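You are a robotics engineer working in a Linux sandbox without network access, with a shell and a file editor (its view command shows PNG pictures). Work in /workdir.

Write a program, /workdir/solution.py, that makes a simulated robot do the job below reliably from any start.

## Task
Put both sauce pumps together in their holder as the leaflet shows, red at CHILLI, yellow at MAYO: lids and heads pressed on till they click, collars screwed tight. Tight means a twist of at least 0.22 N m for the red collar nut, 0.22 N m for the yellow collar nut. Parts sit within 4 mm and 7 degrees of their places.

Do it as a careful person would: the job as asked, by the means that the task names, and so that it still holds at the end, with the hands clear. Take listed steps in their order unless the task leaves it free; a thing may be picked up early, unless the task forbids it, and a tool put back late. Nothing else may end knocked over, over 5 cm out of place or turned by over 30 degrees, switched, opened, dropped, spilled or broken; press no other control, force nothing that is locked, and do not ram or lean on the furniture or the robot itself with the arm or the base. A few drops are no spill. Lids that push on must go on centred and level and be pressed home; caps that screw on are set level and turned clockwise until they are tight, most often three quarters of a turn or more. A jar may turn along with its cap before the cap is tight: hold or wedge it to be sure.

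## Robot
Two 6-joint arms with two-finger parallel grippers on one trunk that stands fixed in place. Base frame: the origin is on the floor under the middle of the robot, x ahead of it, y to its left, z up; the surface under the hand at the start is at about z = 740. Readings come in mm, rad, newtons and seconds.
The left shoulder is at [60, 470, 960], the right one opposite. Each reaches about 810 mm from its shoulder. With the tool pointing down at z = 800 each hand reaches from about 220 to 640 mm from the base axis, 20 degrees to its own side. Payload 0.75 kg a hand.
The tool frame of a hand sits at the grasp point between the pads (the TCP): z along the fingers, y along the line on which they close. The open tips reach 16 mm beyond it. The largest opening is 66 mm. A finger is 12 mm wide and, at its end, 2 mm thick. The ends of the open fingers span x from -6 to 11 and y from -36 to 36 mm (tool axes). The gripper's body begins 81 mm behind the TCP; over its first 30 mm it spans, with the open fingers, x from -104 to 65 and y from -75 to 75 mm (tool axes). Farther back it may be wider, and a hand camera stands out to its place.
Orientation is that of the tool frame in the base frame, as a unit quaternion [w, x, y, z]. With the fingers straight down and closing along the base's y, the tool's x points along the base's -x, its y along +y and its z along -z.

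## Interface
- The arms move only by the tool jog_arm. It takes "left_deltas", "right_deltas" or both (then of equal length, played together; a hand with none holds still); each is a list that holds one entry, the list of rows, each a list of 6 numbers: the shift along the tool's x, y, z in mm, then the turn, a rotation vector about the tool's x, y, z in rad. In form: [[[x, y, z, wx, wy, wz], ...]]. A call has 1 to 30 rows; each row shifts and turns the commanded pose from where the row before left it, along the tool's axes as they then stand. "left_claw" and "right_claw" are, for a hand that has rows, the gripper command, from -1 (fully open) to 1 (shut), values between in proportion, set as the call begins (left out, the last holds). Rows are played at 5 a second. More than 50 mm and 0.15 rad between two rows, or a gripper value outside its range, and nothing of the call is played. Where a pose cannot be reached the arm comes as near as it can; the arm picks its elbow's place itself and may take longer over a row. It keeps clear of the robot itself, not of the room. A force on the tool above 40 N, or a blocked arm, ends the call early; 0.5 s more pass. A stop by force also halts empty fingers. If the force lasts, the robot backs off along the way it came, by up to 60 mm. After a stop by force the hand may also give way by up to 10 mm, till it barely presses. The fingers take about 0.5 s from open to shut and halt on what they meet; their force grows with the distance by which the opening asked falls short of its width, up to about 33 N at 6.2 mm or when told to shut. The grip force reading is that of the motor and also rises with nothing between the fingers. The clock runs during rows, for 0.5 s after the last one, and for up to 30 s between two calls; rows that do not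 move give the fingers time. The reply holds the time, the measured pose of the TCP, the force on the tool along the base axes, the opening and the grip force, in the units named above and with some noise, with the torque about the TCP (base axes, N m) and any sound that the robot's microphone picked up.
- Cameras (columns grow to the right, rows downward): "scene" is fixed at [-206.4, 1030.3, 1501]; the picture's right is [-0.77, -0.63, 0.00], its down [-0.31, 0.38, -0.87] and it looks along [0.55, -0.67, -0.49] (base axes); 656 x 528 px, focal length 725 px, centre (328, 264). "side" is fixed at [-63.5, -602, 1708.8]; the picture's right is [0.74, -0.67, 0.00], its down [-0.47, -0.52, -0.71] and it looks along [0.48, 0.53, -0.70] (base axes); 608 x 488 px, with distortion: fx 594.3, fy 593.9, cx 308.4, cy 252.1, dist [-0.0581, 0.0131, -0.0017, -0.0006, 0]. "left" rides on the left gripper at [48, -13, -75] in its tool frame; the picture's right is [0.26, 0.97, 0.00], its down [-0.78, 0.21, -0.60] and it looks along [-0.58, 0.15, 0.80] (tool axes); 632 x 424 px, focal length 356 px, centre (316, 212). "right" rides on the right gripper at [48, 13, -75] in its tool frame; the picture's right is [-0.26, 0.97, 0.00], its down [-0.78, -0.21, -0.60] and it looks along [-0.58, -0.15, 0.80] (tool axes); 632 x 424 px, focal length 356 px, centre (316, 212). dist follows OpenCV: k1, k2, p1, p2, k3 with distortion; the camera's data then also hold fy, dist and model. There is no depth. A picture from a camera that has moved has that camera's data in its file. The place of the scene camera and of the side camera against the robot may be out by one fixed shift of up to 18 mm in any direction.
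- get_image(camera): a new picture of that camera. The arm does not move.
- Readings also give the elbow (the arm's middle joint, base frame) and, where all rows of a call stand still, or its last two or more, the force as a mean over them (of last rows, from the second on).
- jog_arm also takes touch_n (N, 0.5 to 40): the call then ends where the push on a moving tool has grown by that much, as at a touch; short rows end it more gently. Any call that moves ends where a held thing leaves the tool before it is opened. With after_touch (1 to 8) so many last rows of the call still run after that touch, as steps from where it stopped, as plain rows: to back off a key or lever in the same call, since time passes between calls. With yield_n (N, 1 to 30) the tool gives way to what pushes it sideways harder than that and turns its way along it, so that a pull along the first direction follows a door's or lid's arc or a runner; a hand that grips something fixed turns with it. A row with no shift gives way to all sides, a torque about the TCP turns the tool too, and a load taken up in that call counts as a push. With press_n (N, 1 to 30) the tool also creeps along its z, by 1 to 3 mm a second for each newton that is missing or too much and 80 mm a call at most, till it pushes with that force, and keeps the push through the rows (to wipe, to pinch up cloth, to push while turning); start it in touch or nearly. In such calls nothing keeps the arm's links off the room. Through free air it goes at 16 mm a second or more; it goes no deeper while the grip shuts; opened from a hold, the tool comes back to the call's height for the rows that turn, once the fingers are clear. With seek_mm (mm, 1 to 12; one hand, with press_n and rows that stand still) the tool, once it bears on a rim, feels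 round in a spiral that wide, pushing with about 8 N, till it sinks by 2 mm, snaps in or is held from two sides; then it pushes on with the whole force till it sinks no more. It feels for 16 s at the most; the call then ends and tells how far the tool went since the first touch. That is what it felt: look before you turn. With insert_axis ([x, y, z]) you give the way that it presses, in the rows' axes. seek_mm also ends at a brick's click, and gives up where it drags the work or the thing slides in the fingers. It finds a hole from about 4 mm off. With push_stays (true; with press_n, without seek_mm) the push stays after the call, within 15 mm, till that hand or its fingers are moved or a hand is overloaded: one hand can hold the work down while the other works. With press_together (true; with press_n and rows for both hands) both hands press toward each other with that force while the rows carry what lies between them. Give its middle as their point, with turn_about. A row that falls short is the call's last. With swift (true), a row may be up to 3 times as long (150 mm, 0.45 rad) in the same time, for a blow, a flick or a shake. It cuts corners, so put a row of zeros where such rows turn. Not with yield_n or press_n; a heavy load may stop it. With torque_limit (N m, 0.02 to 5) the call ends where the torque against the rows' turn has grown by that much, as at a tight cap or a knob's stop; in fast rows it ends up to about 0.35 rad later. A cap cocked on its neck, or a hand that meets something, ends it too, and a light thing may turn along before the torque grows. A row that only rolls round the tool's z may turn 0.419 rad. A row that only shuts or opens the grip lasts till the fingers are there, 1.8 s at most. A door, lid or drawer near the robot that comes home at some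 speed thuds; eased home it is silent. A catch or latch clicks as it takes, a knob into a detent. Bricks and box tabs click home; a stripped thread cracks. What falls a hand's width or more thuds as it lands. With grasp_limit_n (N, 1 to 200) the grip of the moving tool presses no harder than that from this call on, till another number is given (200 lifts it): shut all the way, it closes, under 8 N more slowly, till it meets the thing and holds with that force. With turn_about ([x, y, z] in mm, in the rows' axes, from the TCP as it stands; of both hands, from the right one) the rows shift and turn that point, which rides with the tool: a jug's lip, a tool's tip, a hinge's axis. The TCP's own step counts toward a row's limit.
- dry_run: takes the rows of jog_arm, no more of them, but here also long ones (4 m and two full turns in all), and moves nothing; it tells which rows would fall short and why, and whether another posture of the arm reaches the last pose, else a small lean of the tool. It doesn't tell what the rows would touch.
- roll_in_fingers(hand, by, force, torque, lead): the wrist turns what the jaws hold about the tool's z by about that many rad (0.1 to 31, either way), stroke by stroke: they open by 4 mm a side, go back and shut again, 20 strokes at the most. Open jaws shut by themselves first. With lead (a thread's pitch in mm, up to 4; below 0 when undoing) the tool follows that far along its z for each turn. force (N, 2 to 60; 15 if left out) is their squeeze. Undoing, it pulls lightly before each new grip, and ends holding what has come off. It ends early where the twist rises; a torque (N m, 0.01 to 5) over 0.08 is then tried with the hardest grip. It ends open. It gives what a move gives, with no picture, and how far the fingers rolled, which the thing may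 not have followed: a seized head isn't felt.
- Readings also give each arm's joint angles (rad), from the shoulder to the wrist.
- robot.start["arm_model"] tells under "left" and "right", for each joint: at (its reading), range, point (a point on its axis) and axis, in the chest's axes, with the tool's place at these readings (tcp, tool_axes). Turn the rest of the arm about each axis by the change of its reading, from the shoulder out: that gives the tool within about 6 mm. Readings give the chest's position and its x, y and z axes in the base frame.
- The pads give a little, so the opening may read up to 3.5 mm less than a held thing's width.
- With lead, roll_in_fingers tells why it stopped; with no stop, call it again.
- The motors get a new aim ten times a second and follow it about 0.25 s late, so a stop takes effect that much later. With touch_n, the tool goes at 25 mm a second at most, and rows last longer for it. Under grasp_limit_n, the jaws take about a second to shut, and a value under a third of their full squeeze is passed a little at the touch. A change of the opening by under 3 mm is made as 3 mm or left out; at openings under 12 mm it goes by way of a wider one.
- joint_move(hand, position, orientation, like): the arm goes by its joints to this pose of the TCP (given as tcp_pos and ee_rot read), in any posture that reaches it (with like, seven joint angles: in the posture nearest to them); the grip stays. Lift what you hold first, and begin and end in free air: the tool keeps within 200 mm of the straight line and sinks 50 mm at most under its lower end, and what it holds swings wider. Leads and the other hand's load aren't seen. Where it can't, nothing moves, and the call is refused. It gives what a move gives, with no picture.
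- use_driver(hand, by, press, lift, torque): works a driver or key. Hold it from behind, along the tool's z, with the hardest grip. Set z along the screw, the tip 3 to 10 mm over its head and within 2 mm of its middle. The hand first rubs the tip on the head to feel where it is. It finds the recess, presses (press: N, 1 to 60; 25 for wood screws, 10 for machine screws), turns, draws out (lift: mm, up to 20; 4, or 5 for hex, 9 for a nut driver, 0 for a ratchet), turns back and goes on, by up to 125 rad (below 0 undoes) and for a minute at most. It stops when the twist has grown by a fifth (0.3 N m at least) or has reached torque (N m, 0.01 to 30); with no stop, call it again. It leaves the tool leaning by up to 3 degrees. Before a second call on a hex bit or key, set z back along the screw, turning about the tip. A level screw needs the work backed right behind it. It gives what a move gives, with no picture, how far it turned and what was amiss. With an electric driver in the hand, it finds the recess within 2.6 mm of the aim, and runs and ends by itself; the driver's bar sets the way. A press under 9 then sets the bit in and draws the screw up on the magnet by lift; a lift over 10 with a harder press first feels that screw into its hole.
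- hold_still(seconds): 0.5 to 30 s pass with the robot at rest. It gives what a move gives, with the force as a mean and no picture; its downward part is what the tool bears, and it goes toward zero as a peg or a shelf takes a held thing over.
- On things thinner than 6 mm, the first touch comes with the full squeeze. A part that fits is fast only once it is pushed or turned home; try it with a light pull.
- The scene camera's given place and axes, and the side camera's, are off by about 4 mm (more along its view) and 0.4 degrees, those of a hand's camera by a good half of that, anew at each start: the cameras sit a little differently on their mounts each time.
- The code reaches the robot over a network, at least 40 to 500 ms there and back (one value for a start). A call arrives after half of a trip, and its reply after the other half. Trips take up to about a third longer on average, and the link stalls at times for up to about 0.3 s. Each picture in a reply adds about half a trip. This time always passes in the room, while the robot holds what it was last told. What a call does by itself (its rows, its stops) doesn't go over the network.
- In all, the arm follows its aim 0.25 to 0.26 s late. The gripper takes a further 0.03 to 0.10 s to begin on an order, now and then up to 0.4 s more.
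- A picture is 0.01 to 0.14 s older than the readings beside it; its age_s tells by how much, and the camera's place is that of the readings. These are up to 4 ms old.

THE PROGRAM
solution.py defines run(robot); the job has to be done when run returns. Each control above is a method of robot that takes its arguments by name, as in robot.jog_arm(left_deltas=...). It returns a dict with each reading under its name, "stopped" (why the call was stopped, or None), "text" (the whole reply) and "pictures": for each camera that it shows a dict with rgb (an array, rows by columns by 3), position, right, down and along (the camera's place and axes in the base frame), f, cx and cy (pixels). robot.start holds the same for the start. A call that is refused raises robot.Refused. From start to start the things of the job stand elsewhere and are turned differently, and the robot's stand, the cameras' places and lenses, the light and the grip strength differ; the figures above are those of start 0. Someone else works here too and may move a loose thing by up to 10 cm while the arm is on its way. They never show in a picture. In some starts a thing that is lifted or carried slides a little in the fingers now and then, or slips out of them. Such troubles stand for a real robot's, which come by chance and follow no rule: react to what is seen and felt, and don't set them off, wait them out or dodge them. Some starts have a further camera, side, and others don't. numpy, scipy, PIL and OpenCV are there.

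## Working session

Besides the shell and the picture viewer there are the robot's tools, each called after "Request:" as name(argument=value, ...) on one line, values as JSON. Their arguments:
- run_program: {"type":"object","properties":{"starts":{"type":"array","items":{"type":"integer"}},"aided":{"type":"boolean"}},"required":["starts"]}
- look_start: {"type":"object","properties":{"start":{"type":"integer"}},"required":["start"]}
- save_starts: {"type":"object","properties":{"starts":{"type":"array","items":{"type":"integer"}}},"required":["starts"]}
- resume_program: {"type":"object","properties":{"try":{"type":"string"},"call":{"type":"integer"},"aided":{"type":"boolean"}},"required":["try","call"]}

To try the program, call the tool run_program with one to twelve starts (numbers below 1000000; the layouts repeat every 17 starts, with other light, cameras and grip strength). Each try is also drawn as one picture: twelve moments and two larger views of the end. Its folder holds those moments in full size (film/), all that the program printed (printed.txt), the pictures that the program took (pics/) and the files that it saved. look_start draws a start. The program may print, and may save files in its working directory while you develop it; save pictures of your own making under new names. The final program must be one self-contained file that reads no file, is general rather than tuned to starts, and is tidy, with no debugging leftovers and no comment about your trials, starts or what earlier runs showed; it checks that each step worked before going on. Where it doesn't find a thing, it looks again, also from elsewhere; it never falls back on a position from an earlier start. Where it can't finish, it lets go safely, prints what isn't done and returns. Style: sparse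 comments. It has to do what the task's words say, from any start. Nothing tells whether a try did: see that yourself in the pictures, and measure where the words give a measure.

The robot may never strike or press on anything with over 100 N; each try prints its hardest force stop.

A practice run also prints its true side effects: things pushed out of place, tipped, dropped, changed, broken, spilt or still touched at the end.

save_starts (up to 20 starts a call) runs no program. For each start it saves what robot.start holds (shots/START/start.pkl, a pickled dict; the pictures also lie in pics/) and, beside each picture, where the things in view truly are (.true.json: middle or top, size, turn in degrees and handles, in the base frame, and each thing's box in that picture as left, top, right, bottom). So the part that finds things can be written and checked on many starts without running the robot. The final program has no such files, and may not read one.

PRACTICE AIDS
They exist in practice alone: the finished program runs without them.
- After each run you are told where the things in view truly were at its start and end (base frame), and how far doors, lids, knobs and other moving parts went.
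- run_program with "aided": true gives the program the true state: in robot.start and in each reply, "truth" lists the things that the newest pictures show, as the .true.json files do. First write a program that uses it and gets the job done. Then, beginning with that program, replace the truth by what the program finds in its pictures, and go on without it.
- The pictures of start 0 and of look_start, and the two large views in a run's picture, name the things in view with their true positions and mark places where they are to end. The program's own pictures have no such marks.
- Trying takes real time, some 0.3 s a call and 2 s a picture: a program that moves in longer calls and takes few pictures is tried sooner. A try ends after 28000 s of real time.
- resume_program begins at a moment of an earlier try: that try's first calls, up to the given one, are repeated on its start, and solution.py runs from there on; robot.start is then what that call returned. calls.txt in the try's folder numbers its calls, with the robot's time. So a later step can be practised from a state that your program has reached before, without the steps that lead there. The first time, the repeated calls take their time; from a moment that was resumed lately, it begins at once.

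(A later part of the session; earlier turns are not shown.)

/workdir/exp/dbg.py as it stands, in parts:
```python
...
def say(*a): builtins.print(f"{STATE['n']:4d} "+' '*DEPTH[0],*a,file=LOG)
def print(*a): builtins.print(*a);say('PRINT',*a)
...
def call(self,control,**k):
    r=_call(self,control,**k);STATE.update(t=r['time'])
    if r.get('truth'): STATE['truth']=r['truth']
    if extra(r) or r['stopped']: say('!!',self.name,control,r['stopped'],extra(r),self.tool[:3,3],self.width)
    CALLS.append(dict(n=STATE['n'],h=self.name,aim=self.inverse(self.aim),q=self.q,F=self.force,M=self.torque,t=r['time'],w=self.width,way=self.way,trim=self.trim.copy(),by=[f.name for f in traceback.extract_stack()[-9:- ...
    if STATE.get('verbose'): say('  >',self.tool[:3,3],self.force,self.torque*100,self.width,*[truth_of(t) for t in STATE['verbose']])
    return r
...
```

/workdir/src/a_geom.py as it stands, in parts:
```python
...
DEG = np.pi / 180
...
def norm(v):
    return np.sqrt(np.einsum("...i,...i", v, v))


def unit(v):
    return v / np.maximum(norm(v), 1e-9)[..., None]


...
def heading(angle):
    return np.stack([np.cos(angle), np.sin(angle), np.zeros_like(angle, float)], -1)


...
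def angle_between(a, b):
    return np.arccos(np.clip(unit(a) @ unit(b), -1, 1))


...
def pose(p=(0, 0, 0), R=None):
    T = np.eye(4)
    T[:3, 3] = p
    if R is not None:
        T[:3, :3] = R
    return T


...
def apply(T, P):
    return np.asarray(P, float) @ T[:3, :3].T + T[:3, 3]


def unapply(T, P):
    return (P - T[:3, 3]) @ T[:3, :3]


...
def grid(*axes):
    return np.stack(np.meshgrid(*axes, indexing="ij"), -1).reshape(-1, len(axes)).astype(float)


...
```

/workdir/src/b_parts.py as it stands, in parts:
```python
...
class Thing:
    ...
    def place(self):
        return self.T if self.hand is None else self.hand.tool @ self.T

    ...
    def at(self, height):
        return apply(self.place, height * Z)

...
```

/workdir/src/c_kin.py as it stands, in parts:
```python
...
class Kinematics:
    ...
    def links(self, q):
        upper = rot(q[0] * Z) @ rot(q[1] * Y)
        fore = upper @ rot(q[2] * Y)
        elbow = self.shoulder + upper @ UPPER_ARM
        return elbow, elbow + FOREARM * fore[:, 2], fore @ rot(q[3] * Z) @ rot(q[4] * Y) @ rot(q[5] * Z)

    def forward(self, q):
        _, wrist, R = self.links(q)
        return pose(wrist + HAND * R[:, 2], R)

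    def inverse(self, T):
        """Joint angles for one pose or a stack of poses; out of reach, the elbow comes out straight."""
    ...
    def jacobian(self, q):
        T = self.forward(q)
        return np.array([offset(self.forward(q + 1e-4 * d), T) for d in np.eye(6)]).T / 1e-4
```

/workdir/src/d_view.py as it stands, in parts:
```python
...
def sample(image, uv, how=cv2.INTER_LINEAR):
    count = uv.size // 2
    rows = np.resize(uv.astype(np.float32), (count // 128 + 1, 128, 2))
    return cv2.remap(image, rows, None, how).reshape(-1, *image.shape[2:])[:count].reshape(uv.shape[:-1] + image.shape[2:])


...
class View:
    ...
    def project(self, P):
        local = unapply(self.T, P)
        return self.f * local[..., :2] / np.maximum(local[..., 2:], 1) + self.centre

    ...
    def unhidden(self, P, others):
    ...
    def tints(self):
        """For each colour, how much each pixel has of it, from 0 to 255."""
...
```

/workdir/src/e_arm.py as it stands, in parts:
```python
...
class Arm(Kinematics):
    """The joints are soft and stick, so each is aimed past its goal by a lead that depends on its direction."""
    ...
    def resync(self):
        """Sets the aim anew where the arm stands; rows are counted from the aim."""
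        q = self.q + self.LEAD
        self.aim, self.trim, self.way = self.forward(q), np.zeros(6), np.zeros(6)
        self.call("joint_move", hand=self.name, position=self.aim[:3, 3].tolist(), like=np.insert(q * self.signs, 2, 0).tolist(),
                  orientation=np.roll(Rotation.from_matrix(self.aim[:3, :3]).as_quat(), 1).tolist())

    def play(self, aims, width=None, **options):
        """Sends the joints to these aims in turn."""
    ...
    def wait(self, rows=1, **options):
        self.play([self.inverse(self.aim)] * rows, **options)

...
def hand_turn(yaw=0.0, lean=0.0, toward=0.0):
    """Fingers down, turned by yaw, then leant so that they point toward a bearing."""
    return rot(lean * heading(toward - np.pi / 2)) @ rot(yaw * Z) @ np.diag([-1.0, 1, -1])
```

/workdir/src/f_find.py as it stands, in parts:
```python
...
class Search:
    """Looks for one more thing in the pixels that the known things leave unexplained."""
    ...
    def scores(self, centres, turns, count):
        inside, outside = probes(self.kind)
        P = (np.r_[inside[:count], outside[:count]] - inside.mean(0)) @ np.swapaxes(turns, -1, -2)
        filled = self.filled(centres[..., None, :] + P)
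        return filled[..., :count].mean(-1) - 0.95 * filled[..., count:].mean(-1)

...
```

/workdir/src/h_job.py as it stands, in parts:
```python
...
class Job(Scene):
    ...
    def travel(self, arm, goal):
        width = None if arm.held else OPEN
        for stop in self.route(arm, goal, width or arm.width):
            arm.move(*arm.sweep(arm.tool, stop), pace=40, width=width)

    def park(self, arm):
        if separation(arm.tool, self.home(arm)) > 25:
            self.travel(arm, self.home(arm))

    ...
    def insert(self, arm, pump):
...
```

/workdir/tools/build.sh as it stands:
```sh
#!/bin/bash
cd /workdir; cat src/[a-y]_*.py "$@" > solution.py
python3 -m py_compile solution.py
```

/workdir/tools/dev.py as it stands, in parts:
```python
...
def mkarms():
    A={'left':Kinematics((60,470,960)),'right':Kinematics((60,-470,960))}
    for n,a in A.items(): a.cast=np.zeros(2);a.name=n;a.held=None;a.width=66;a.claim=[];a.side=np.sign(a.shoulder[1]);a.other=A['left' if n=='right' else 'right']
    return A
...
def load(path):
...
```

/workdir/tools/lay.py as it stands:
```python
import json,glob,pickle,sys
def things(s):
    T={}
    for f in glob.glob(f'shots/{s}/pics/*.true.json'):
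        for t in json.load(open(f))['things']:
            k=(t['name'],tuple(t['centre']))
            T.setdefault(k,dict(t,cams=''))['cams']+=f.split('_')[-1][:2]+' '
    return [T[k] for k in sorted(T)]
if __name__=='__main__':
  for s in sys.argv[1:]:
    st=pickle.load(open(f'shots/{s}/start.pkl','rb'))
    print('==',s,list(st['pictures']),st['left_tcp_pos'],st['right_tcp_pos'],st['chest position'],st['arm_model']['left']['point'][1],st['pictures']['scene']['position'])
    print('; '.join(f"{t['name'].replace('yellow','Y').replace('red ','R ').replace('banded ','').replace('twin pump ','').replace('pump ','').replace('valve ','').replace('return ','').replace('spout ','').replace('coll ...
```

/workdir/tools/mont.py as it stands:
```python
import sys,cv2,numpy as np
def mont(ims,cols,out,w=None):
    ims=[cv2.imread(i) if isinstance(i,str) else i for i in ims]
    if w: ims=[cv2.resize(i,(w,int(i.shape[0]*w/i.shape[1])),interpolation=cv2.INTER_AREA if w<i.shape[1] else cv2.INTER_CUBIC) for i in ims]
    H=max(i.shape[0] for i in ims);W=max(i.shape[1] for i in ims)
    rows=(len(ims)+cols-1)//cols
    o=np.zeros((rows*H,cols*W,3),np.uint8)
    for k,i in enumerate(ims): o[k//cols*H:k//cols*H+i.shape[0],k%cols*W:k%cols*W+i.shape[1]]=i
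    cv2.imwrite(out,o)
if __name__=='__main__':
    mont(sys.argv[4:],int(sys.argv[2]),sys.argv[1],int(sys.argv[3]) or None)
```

```bash
cd /workdir && cat > /tmp/f3.py <<'E'
import sys; sys.path.insert(0,'tools')
from dev import *
A=mkarms();h='left'
C=[c for c in pickle.load(open(f'runs/032_start11/calls.pkl','rb')) if c['h']==h][-132:]
for i in [*range(6,14),*range(20,30),*range(66,83)]:
    c=C[i];print(i,round(c['t'],1),'aim',((c['aim']-C[0]['aim'])/DEG)[[1,4]],'q',((c['q']-C[0]['aim'])/DEG),c['F'],c['M'])
E
python3 /tmp/f3.py
```

```text
6 13.1 aim [0. 0.] q [-0.21  0.76  0.38  0.13  0.24 -0.35] [-2.4  3.2 -1.5] [-0.02 -0.03  0.02]
7 13.8 aim [0. 0.] q [-0.21  0.76  0.37  0.13  0.23 -0.35] [-3.5  3.4 -1.3] [-0.04  0.   -0.01]
8 14.6 aim [0. 0.] q [-0.21  0.8   0.29  0.13  0.25 -0.35] [-2.9  3.3 -0.8] [-0.03 -0.01  0.03]
9 15.4 aim [0. 0.] q [-0.19  0.8   0.28  0.13  0.23 -0.35] [-2.   3.3 -0.5] [-0.03 -0.01  0.03]
10 16.2 aim [0.01 0.  ] q [-0.19  0.8   0.28  0.13  0.23 -0.35] [-2.8  2.2 -0.7] [-0.02  0.03  0.05]
11 17.0 aim [0. 0.] q [-0.19  0.81  0.28  0.13  0.11 -0.29] [0.1 0.  0.8] [0.02 0.06 0.04]
12 17.8 aim [0.01 0.  ] q [-0.19  0.81  0.28  0.13  0.11 -0.29] [-0.2 -0.6  1.6] [0.03 0.   0.03]
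13 18.6 aim [0. 0.] q [-0.18  0.82  0.28  0.14  0.11 -0.29] [ 0.5 -0.1  0.3] [0.   0.05 0.05]
20 24.0 aim [ 0.3 -0. ] q [-0.16  0.93  0.48  0.11  0.27 -0.29] [-4.1  3.9 -1.1] [-0.03 -0.02  0.05]
21 24.8 aim [0. 0.] q [-0.14  1.11  0.41 -0.    0.24 -0.29] [-2.2  2.2 -0.8] [-0.02 -0.02  0.08]
22 25.6 aim [ 0.3 -0. ] q [-0.15  1.11  0.4  -0.01 -0.12 -0.29] [ 1.3 -2.   0.9] [ 0.06 -0.03 -0.01]
23 26.3 aim [0. 0.] q [-0.14  1.1   0.42 -0.    0.3  -0.29] [-2.7  3.9 -2.3] [ 0.   -0.02  0.05]
24 27.1 aim [ 0.3 -0. ] q [-0.15  1.11  0.4  -0.01 -0.01 -0.29] [-0.9  0.4  0.5] [ 0.04 -0.02  0.02]
25 27.9 aim [0. 0.] q [-0.14  1.11  0.41 -0.    0.12 -0.29] [-2.1  1.7 -0.1] [-0.01 -0.04  0.04]
26 28.7 aim [ 0.3 -0. ] q [-0.14  1.11  0.4  -0.   -0.01 -0.29] [-1.7  0.5  0.8] [ 0.03 -0.01  0.03]
27 29.4 aim [0. 0.] q [-0.13  1.11  0.4  -0.    0.11 -0.29] [ 0.1  1.1 -0.4] [ 0.01 -0.06  0.04]
28 30.2 aim [ 0.3 -0. ] q [-0.13  1.13  0.43  0.   -0.17 -0.29] [ 2.1 -2.7  1.6] [0.07 0.02 0.04]
29 31.0 aim [0. 0.] q [-0.12  1.13  0.47  0.01  0.22 -0.29] [-2.3  4.2 -1.4] [-0.02 -0.01 -0.03]
66 94.0 aim [-0. -0.] q [-0.04  2.41 -0.6   0.11  0.69 -0.18] [-1.   1.9 -1.7] [-0.05 -0.05 -0.02]
67 94.8 aim [-0.    0.15] q [-0.04  2.4  -0.62  0.11  0.68 -0.18] [ 2.2 -2.6 -0.4] [ 0.01  0.05 -0.01]
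68 95.5 aim [-0.   0.3] q [-0.04  2.39 -0.62  0.11  0.68 -0.18] [ 2.  -2.8  0.2] [ 0.02  0.05 -0.02]
69 96.3 aim [-0.    0.45] q [-0.05  2.39 -0.62  0.1   1.2  -0.18] [ 0.9  0.7 -1.6] [-0.04 -0.03  0.01]
70 97.1 aim [-0.   0.6] q [-0.05  2.37 -0.62  0.1   1.21 -0.18] [ 0.1 -0.3 -0.9] [ 0.   -0.02  0.01]
71 98.1 aim [-0.    0.75] q [-0.04  2.37 -0.4   0.11  0.92 -0.18] [ 2.2 -3.7  0.9] [ 0.   -0.01  0.01]
72 98.8 aim [-0.   0.9] q [-0.04  2.37 -0.41  0.11  1.08 -0.18] [ 1.4 -2.3 -0.9] [-0.01 -0.04  0.01]
73 99.6 aim [-0.    1.05] q [-0.04  2.31 -0.42  0.1   1.81 -0.18] [-0.1 -0.5 -0.6] [-0.02 -0.07  0.04]
74 100.4 aim [-0.   1.2] q [-0.04  2.32 -0.5   0.11  1.72 -0.18] [ 2.4 -3.9  0.7] [0.05 0.03 0.02]
75 101.2 aim [-0.    1.05] q [-0.04  2.31 -0.49  0.1   1.63 -0.18] [ 1.1 -0.9  0. ] [-0.01 -0.03  0.03]
76 101.9 aim [-0.   0.9] q [-0.04  2.3  -0.51  0.1   1.84 -0.18] [-1.8  0.8 -1.1] [-0.01 -0.06 -0.01]
77 102.7 aim [-0.    0.75] q [-0.05  2.32 -0.51  0.1   1.2  -0.18] [ 4.5 -4.7  1.5] [ 0.06 -0.04 -0.04]
78 103.5 aim [-0.   0.6] q [-0.05  2.32 -0.52  0.1   1.2  -0.18] [ 2.5 -3.8  1.1] [ 0.01 -0.02  0.  ]
79 104.2 aim [-0.    0.45] q [-0.06  2.23 -0.61  0.1   1.49 -0.18] [-2.6  2.  -1.7] [ 0.   -0.06  0.02]
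80 105.0 aim [-0.   0.3] q [-0.04  2.27 -0.53  0.1   0.52 -0.18] [ 4.  -4.9  1.2] [ 0.05  0.03 -0.05]
81 105.8 aim [-0.    0.15] q [-0.04  2.24 -0.51  0.1   0.49 -0.18] [ 4.  -4.9  1.7] [0.03 0.05 0.01]
82 106.5 aim [-0. -0.] q [-0.05  2.2  -0.41  0.1   0.5  -0.18] [ 0.2 -0.2 -0.6] [-0.01 -0.04 -0.01]
```

```bash
cd /workdir && cat > exp/jolt.py <<'E'
def _run(robot):
    J=Job(robot);L,R=J.arms
    for a in J.arms: a.resync()
    J.park(R);J.travel(L,pose((380,60,1010),hand_turn(-50*DEG)));L.wait(3)
    q0=L.inverse(L.aim);E=np.eye(6)*DEG
    def jm(q):
        L.aim=L.forward(q)
        return L.call("joint_move", hand=L.name, position=L.aim[:3, 3].tolist(), like=np.insert(q * L.signs, 2, 0).tolist(),
                  orientation=np.roll(Rotation.from_matrix(L.aim[:3, :3]).as_quat(), 1).tolist())
    def series(name,steps,how=jm):
        out=[];F=[];t=STATE['t'];w=time.time()
        for s in steps:
            how(q0+s);out.append((L.q-q0-s)/DEG);F.append((L.force[0]-L.force[1])*.7)
        say(name,(STATE['t']-t)/len(steps),(time.time()-w)/len(steps))
        for j in (1,2,4): say('  ',j,' '.join('%4.0f'%(100*x[j]) for x in out))
        say('   F',' '.join('%4.0f'%x for x in F))
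    series('same',[0*E[0]]*6)
    series('shoulder',[-2*E[1],1*E[1]]*6)
    series('wrist',[x*E[4] for x in np.r_[np.arange(0,1.3,.15),np.arange(1.05,-.1,-.15)]])
    series('elbow',[x*E[2] for x in np.r_[np.arange(0,1.3,.15),np.arange(1.05,-.6,-.15)]])
    series('then wait',[0*E[0]]*6,lambda q:(jm(q),L.wait()))
    series('touch',[-2*E[1],1*E[1]]*5,lambda q:L.play([q],touch_n=30))
    series('fine rows',[x*E[4] for x in np.r_[np.arange(0,1.3,.15),np.arange(1.05,-.1,-.15)]],lambda q:L.play(list(np.linspace(L.inverse(L.aim),q,9)[1:])))
E
tools/build.sh exp/dbg.py exp/jolt.py
```

```text
(no output)
```

Request:
run_program(starts=[11], aided=true)

```text
start 11: the program ran to its end; ended at 113 s after 100 calls; force stops 0; side effects: none; picture: runs/033_start11/film.png
truly, at the start (base frame, mm): twin pump holder middle [456.0, 29.0, 767.0], turned -115.0 degrees; red banded jar middle [661.0, 371.0, 803.0], turned -90.0 degrees; pump barrel middle [566.0, 385.0, 812.0], turned -90.0 degrees; valve ball middle [382.0, 221.0, 747.0], turned 105.0 degrees; return spring middle [519.0, 219.0, 772.0], turned 135.0 degrees; red plunger middle [579.0, -406.0, 786.0], turned -90.0 degrees; yellow banded jar middle [661.0, -319.0, 803.0], turned -90.0 degrees; pump barrel middle [566.0, -305.0, 812.0], turned -90.0 degrees; valve ball middle [389.0, -397.0, 747.0], turned 16.0 degrees; return spring middle [535.0, -469.0, 772.0], turned -89.0 degrees; yellow plunger middle [527.0, 327.0, 786.0], turned 42.0 degrees; red jar lid middle [670.0, -425.0, 762.0], turned -88.0 degrees; red collar nut middle [466.0, 383.0, 759.0], turned -90.0 degrees; red spout head middle [340.0, 282.0, 753.0], turned -94.0 degrees; yellow jar lid middle [661.0, 259.0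, 762.0], turned -90.0 degrees; yellow collar nut middle [497.0, -314.0, 759.0], turned 163.0 degrees
truly, at the end (base frame, mm): twin pump holder middle [456.0, 29.0, 767.0], turned -115.0 degrees; red banded jar middle [661.0, 371.0, 803.0], turned -90.0 degrees; pump barrel middle [566.0, 385.0, 812.0], turned -90.0 degrees; valve ball middle [382.0, 221.0, 747.0], turned 105.0 degrees; return spring middle [519.0, 219.0, 772.0], turned 135.0 degrees; red plunger middle [579.0, -406.0, 786.0], turned -90.0 degrees; yellow banded jar middle [661.0, -319.0, 803.0], turned -90.0 degrees; pump barrel middle [566.0, -305.0, 812.0], turned -90.0 degrees; valve ball middle [389.0, -397.0, 747.0], turned 16.0 degrees; return spring middle [535.0, -469.0, 772.0], turned -89.0 degrees; yellow plunger middle [527.0, 327.0, 786.0], turned 42.0 degrees; red jar lid middle [670.0, -425.0, 762.0], turned -88.0 degrees; red collar nut middle [466.0, 383.0, 759.0], turned -90.0 degrees; red spout head middle [340.0, 282.0, 753.0], turned -94.0 degrees; yellow jar lid middle [661.0, 259.0, 762.0], turned -90.0 degrees; yellow collar nut middle [497.0, -314.0, 759.0], turned 163.0 degrees
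```

```bash
cd /workdir && cut -c6-200 runs/033_start11/log.txt
```

```text
 same 0.7833333333333332 0.34036799271901447
    1   83   82   83   83   83   84
    2   29   30   30   30   30   30
    4   11   13   12   12   12   12
    F    2   -2   -2   -2   -2   -2
 shoulder 0.8250000000000001 0.37991344928741455
    1  220   42  188   32  182   39  220   53  232   24  204   63
    2   28   31   46   59   43   58   58   69   49   57   41   46
    4   21  -10  -16  -12  -11  -11   11   10   30  -19   11   22
    F    5    0    5    0    7   -2    2   -4    1    1    4   -5
 wrist 0.7764705882352942 0.3621797000660616
    1  167  169  165  165  165  164  163  163  162  163  158  151  156  156  153  153  153
    2   46   41   47   47   47   47   49   48   47   47   50   28   20   20   29   29   29
    4   12   -4   -8  -23  -20  -13  -19  -12  -27   -1   13   56    8   23   -9    6   21
    F    1    6    2    7    3    1    3    2    5    1    0   -4    4    2    5    6    2
 elbow 0.775 0.351105272769928
    1  152  152  150  152  148  148  148  151  151  146  144  142  143  142  141  141  140  139  141  134
    2   29   14   10   44   61   44   30   63   48   63   78   86   29   45   58   71   70   85   78   14
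    4   22   22   -0  -27   13    0    1  -38  -10   27   -1   21   52   31   12   27   -0    1   23   62
    F    2    1    5    5   -2    2    5    5    2   -2    2   -3   -4   -2    1   -4    3   -2   -3   -5
 then wait 1.5499999999999996 0.6455998420715332
    1  139  138  137  137  139  134
    2   38   37   37   36   28   32
    4   20   20   20   20   22   22
    F    0    0    0   -0    0   -2
 touch 1.6299999999999997 0.683919095993042
    1  186   42  162  -26  194   37  209   22  180   51
    2   32   84   86  140   90   86   71   79   68   81
    4   -1   13  -18  -68    1  -16   24  -13  -31  -11
    F    6   -3    7    0    2   -4    3   -2    7   -3
 fine rows 2.176470588235294 0.818528133280137
    1  165  165  163  160  153  150  148  142  138  133  133  130  129  126  124  123  124
    2   20   19   60   96   99  100   97   99  119  122   90   87   88   87   86   46   47
    4   30    8  -16  -16  -20  -44   -9  -37  -30  -15   43   -7  -19   16    9   48   -1
    F    2    5    5    3    1    5    2    6    3    4   -3    2    6   -2   -1   -4    4
 END t=113 cpu=1 mem=103
```

```bash
cd /workdir && cat > /tmp/f4.py <<'E'
import sys; sys.path.insert(0,'tools')
from dev import *
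A=mkarms()
for run in('031_start11','031_start0','031_start5'):
  for h in A:
    C=[c for c in pickle.load(open(f'runs/{run}/calls.pkl','rb')) if c['h']==h]
    P=[(a,b) for a,b in zip(C,C[1:]) if b['by'][-2:]==['move','follow'] and not {'screw','tighten'}&set(b['by']) and np.abs(b['aim']-b['q']).max()<5*DEG]
    e=np.array([b['aim']-b['q'] for a,b in P])/DEG;w=np.array([b['way'] for a,b in P]);mv=np.array([b['q']-a['q'] for a,b in P])/DEG
    def lev(q):
        el,wr,R=A[h].links(q);c=wr+90*R[:,2];o=heading(q[0]);J=A[h].jacobian(q)
        return np.r_[0,(c-A[h].shoulder)@o/500,(c-el)@o/300,-J[2,3:5]/200,0]
    g=np.array([lev(b['q']) for a,b in P]);g2=np.array([-A[h].jacobian(b['q'])[2]/[1,500,300,200,200,1] for a,b in P])
    print(run,h,len(P))
    for j in range(6):
        m=np.abs(mv[:,j])>0.7;out=[]
        for G in (g,g2):
            M=np.c_[np.ones(len(P)),G[:,j],w[:,j],w[:,j]*abs(G[:,j])][m];k=np.linalg.solve(M.T@M+.1*np.eye(4),M.T@e[m,j]);out+=[k,(M@k-e[m,j]).std().round(2)]
        print('  ',j,m.sum(),np.sqrt(((e-(Arm.LEAD+w*Arm.PLAY)/DEG)[m,j]**2).mean()).round(2),out[1],*out[2:])
E
python3 /tmp/f4.py
```

```text
031_start11 left 176
   0 86 0.19 0.18 [0.05 0.   0.27 0.  ] 0.18
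   1 137 0.45 0.25 [ 0.26 -1.58  0.18  0.53] 0.26
   2 163 0.56 0.47 [-0.26 -0.05  0.62 -0.2 ] 0.47
   3 109 0.44 0.22 [-0.12 -0.65  0.2  -0.01] 0.22
   4 169 0.36 0.28 [-0.09 -0.58  0.04  0.22] 0.28
   5 128 0.34 0.3 [ 0.01  0.    0.37 -0.  ] 0.3
031_start11 right 182
   0 90 0.3 0.26 [-0.04 -0.    0.38  0.  ] 0.26
   1 150 0.65 0.44 [ 0.24 -1.57  0.51  0.25] 0.44
   2 162 0.91 0.85 [-0.66  0.34  0.54 -0.08] 0.85
   3 123 0.65 0.31 [-0.11 -0.93  0.03  0.4 ] 0.31
   4 166 0.57 0.52 [-0.1  -0.58  0.02  0.18] 0.52
   5 148 0.53 0.48 [ 0.07  0.    0.41 -0.  ] 0.48
031_start0 left 127
   0 61 0.31 0.2 [0.22 0.   0.34 0.  ] 0.2
   1 98 0.66 0.31 [ 0.15 -1.61 -0.21  0.98] 0.33
   2 109 0.9 0.68 [ 0.4  -0.41  0.05  0.42] 0.67
   3 89 0.35 0.21 [-0.07 -0.58  0.09  0.2 ] 0.21
   4 122 0.42 0.35 [-0.22 -0.69  0.17 -0.07] 0.35
   5 95 0.39 0.38 [ 0.07 -0.    0.28  0.  ] 0.38
031_start0 right 131
   0 83 0.2 0.2 [ 0.04 -0.    0.25 -0.  ] 0.2
   1 124 0.51 0.41 [-0.13 -0.81  0.21  0.48] 0.41
   2 115 0.79 0.67 [ 0.05 -0.84  0.29  0.27] 0.68
   3 97 0.46 0.35 [-0.11 -0.48  0.18  0.01] 0.35
   4 122 0.41 0.35 [0.07 0.01 0.08 0.15] 0.35
   5 115 0.49 0.43 [ 0.16 -0.    0.35  0.  ] 0.43
031_start5 left 117
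   0 66 0.15 0.14 [0.01 0.   0.21 0.  ] 0.14
   1 104 0.56 0.41 [ 0.26 -1.22 -0.09  0.74] 0.43
   2 101 0.63 0.6 [-1.08  0.32  0.27  0.21] 0.6
   3 85 0.49 0.35 [ 0.12 -0.69  0.15 -0.05] 0.35
   4 100 0.5 0.4 [ 0.01 -0.53  0.08  0.12] 0.4
   5 97 0.42 0.4 [-0.07 -0.    0.31  0.  ] 0.4
031_start5 right 110
   0 45 0.17 0.16 [0.   0.   0.19 0.  ] 0.16
   1 87 0.42 0.27 [-0.37 -0.77 -0.2   0.91] 0.29
   2 92 0.62 0.43 [ 0.22 -1.12  0.22  0.39] 0.42
   3 61 0.3 0.25 [ 0.02 -0.3   0.11  0.29] 0.25
   4 102 0.54 0.29 [ 0.3   0.17  0.19 -0.15] 0.29
   5 79 0.4 0.33 [ 0.16  0.    0.34 -0.  ] 0.33
```

```bash
cd /workdir && cat > /tmp/s1.py <<'E'
import sys; sys.path.insert(0,'tools')
from dev import *
ims=[]
for f in sorted(glob.glob('runs/031*/dbg/*inspect_spring.pkl'))[:5]+sorted(glob.glob('runs/031_start11/dbg/*inspect_spring.pkl')):
    V,K,ts,D=load(f);t=ts[0]
    x=min((x for x in D['truth'] if 'spring' in x['name']),key=lambda x:norm(x['centre']-t.middle))
    s=np.arange(-14,14.1,1);S=Search(V,[k for k in K if k is not t],'spring','grey')
    S.evidence=[cv2.merge([v.tints['glitter']*v.clear,v.clear]) for v in V]
    sc=S.scores(t.middle+s[:,None]*t.axis,t.place[:3,:3],100)
    h=np.arange(-20,68.1,.5);P=apply(t.place,grid([-4,0,4],[-4,0,4],h)).reshape(9,-1,3);G=[];Wt=[]
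    for v in V:
        g=np.abs(np.gradient(sample(v.tones,v.project(P))[...,0]/1e4,axis=1));w=v.unhidden(P.reshape(-1,3),[k for k in K if k is not t]).reshape(9,-1)
        G.append((g*w).sum(0));Wt.append(w.sum(0))
    g=np.sum(G,0)/(np.sum(Wt,0)+1);w=np.sum(Wt,0);m=np.median(g[60:120]);e=np.convolve(w*(np.minimum(ndimage.gaussian_filter1d(g,4),m)-.6*m),np.ones(97),'valid')
    print(f[9:-12],len(V),'truth',round((x['centre']-t.middle)[2],1),'glitter',s[sc.argmax()],sc.max().round(2),'stripes',h[e.argmax()])
    row=[]
    for v in V:
        T=t.place;e_=unapply(T,v.eye);side=unit(np.cross(Z,e_));xx,zz=np.meshgrid(np.arange(-16,16,.25),np.arange(68,-20,-.25));uv=v.project(apply(T,xx[...,None]*side+zz[...,None]*Z))
        o=sample(v.rgb,uv,cv2.INTER_CUBIC)[...,::-1].copy();o[[80,272],:12]=(0,255,0);o[sample(v.clear,uv)==0,0]=150
        ims.append(o)
ims+=[0*ims[0]]*(-len(ims)%14)
cv2.imwrite('view/a.png',np.vstack([np.hstack(ims[k:k+14]) for k in range(0,len(ims),14)]))
E
python3 /tmp/s1.py
```

```text
start0/dbg/0745_inspec 2 truth 5.4 glitter -6.0 0.37 stripes 2.5
start0/dbg/0782_inspec 3 truth -9.1 glitter -9.0 0.45 stripes -8.0
start0/dbg/0801_inspec 2 truth 5.0 glitter 9.0 0.29 stripes 3.5
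start0/dbg/0821_inspec 3 truth 36.1 glitter 14.0 0.09 stripes -14.5
start0/dbg/0842_inspec 2 truth 31.4 glitter 6.0 0.19 stripes 20.0
start11/dbg/0924_inspec 3 truth 2.1 glitter -2.0 0.42 stripes 1.5
start11/dbg/0933_inspec 2 truth 4.2 glitter 12.0 0.18 stripes 17.0
start11/dbg/0974_inspec 3 truth -2.5 glitter 0.0 0.38 stripes 4.5
start11/dbg/1016_inspec 3 truth -0.7 glitter 0.0 0.35 stripes 0.0
start11/dbg/1050_inspec 2 truth 8.0 glitter 10.0 0.09 stripes 20.0
```

View /workdir/view/a.png

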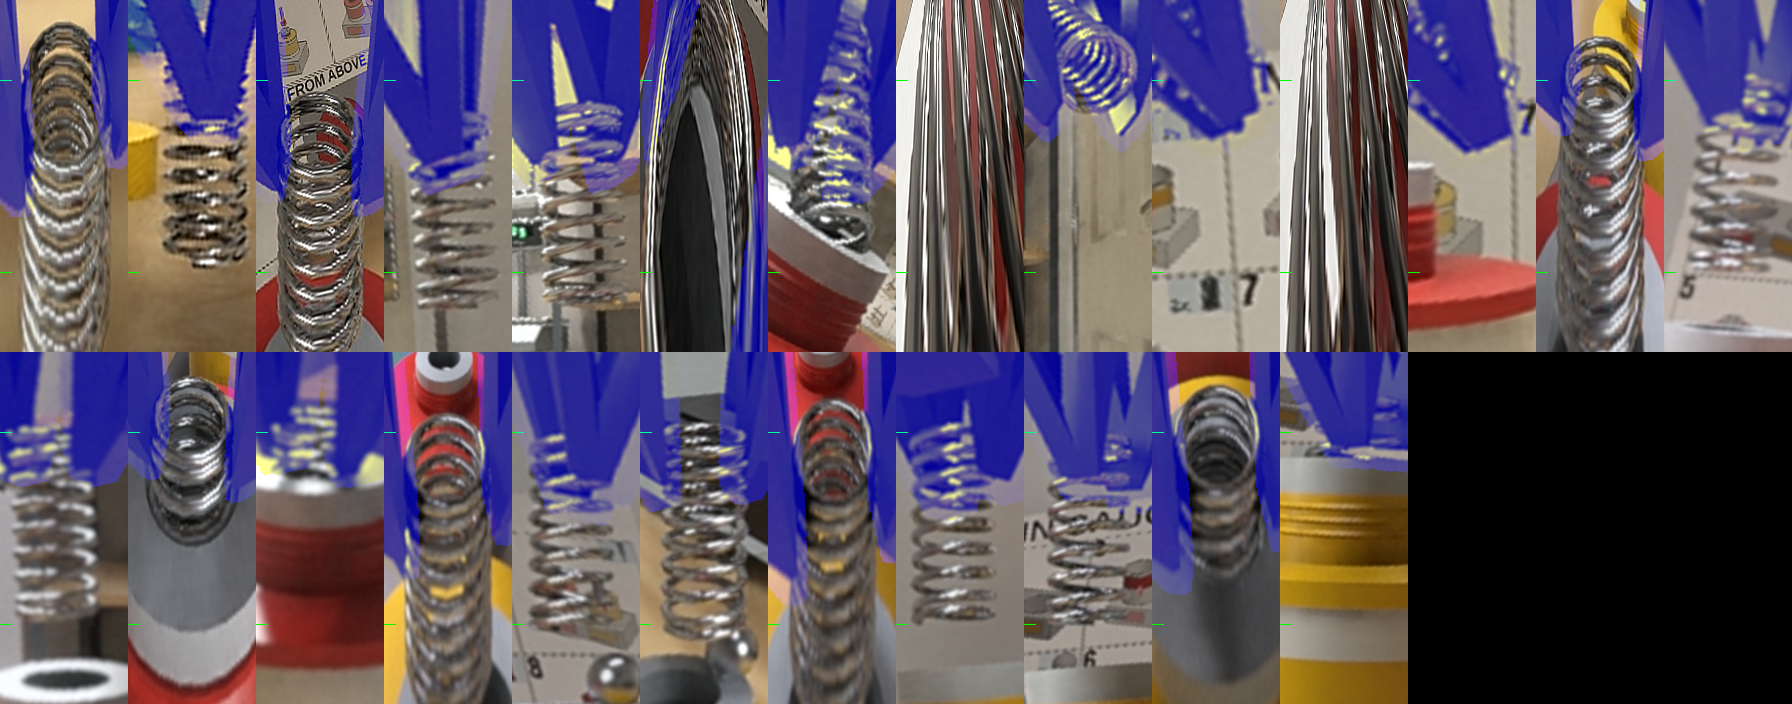

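```bash
cd /workdir && cat > tools/bore.py <<'E'
import sys; sys.path.insert(0,'tools')
from dev import *
ims=[]
for f in [x for p in sys.argv[1:] for x in sorted(glob.glob(p))]:
    V,K,ts,D=load(f);b=[t for t in ts if t.kind=='barrel'][0]
    for v in V[-1:]:
        g=np.arange(-24,24,.2);P=b.at(71)+grid(g,g,[0]).reshape(len(g),len(g),3)
        o=(255*(sample(v.rgb,v.project(P),cv2.INTER_CUBIC)[...,::-1]/255)**.7).astype(np.uint8).copy()
        cv2.putText(o,f.split('start')[1].replace('/dbg/',' ')[:8]+' %.0f %.0f'%(angle_between(v.eye-b.at(129),Z)/DEG,norm(v.eye-b.at(129))),(3,14),0,.45,(255,0,255),1);ims.append(o)
ims+=[0*ims[0]]*(-len(ims)%7)
cv2.imwrite('view/a.png',np.vstack([np.hstack(ims[k:k+7]) for k in range(0,len(ims),7)]))
E
python3 tools/bore.py 'runs/031*/dbg/*check_seat_ball.pkl' 'runs/031*/dbg/*check_seat_spring.pkl' && echo ok
```

```text
ok
```

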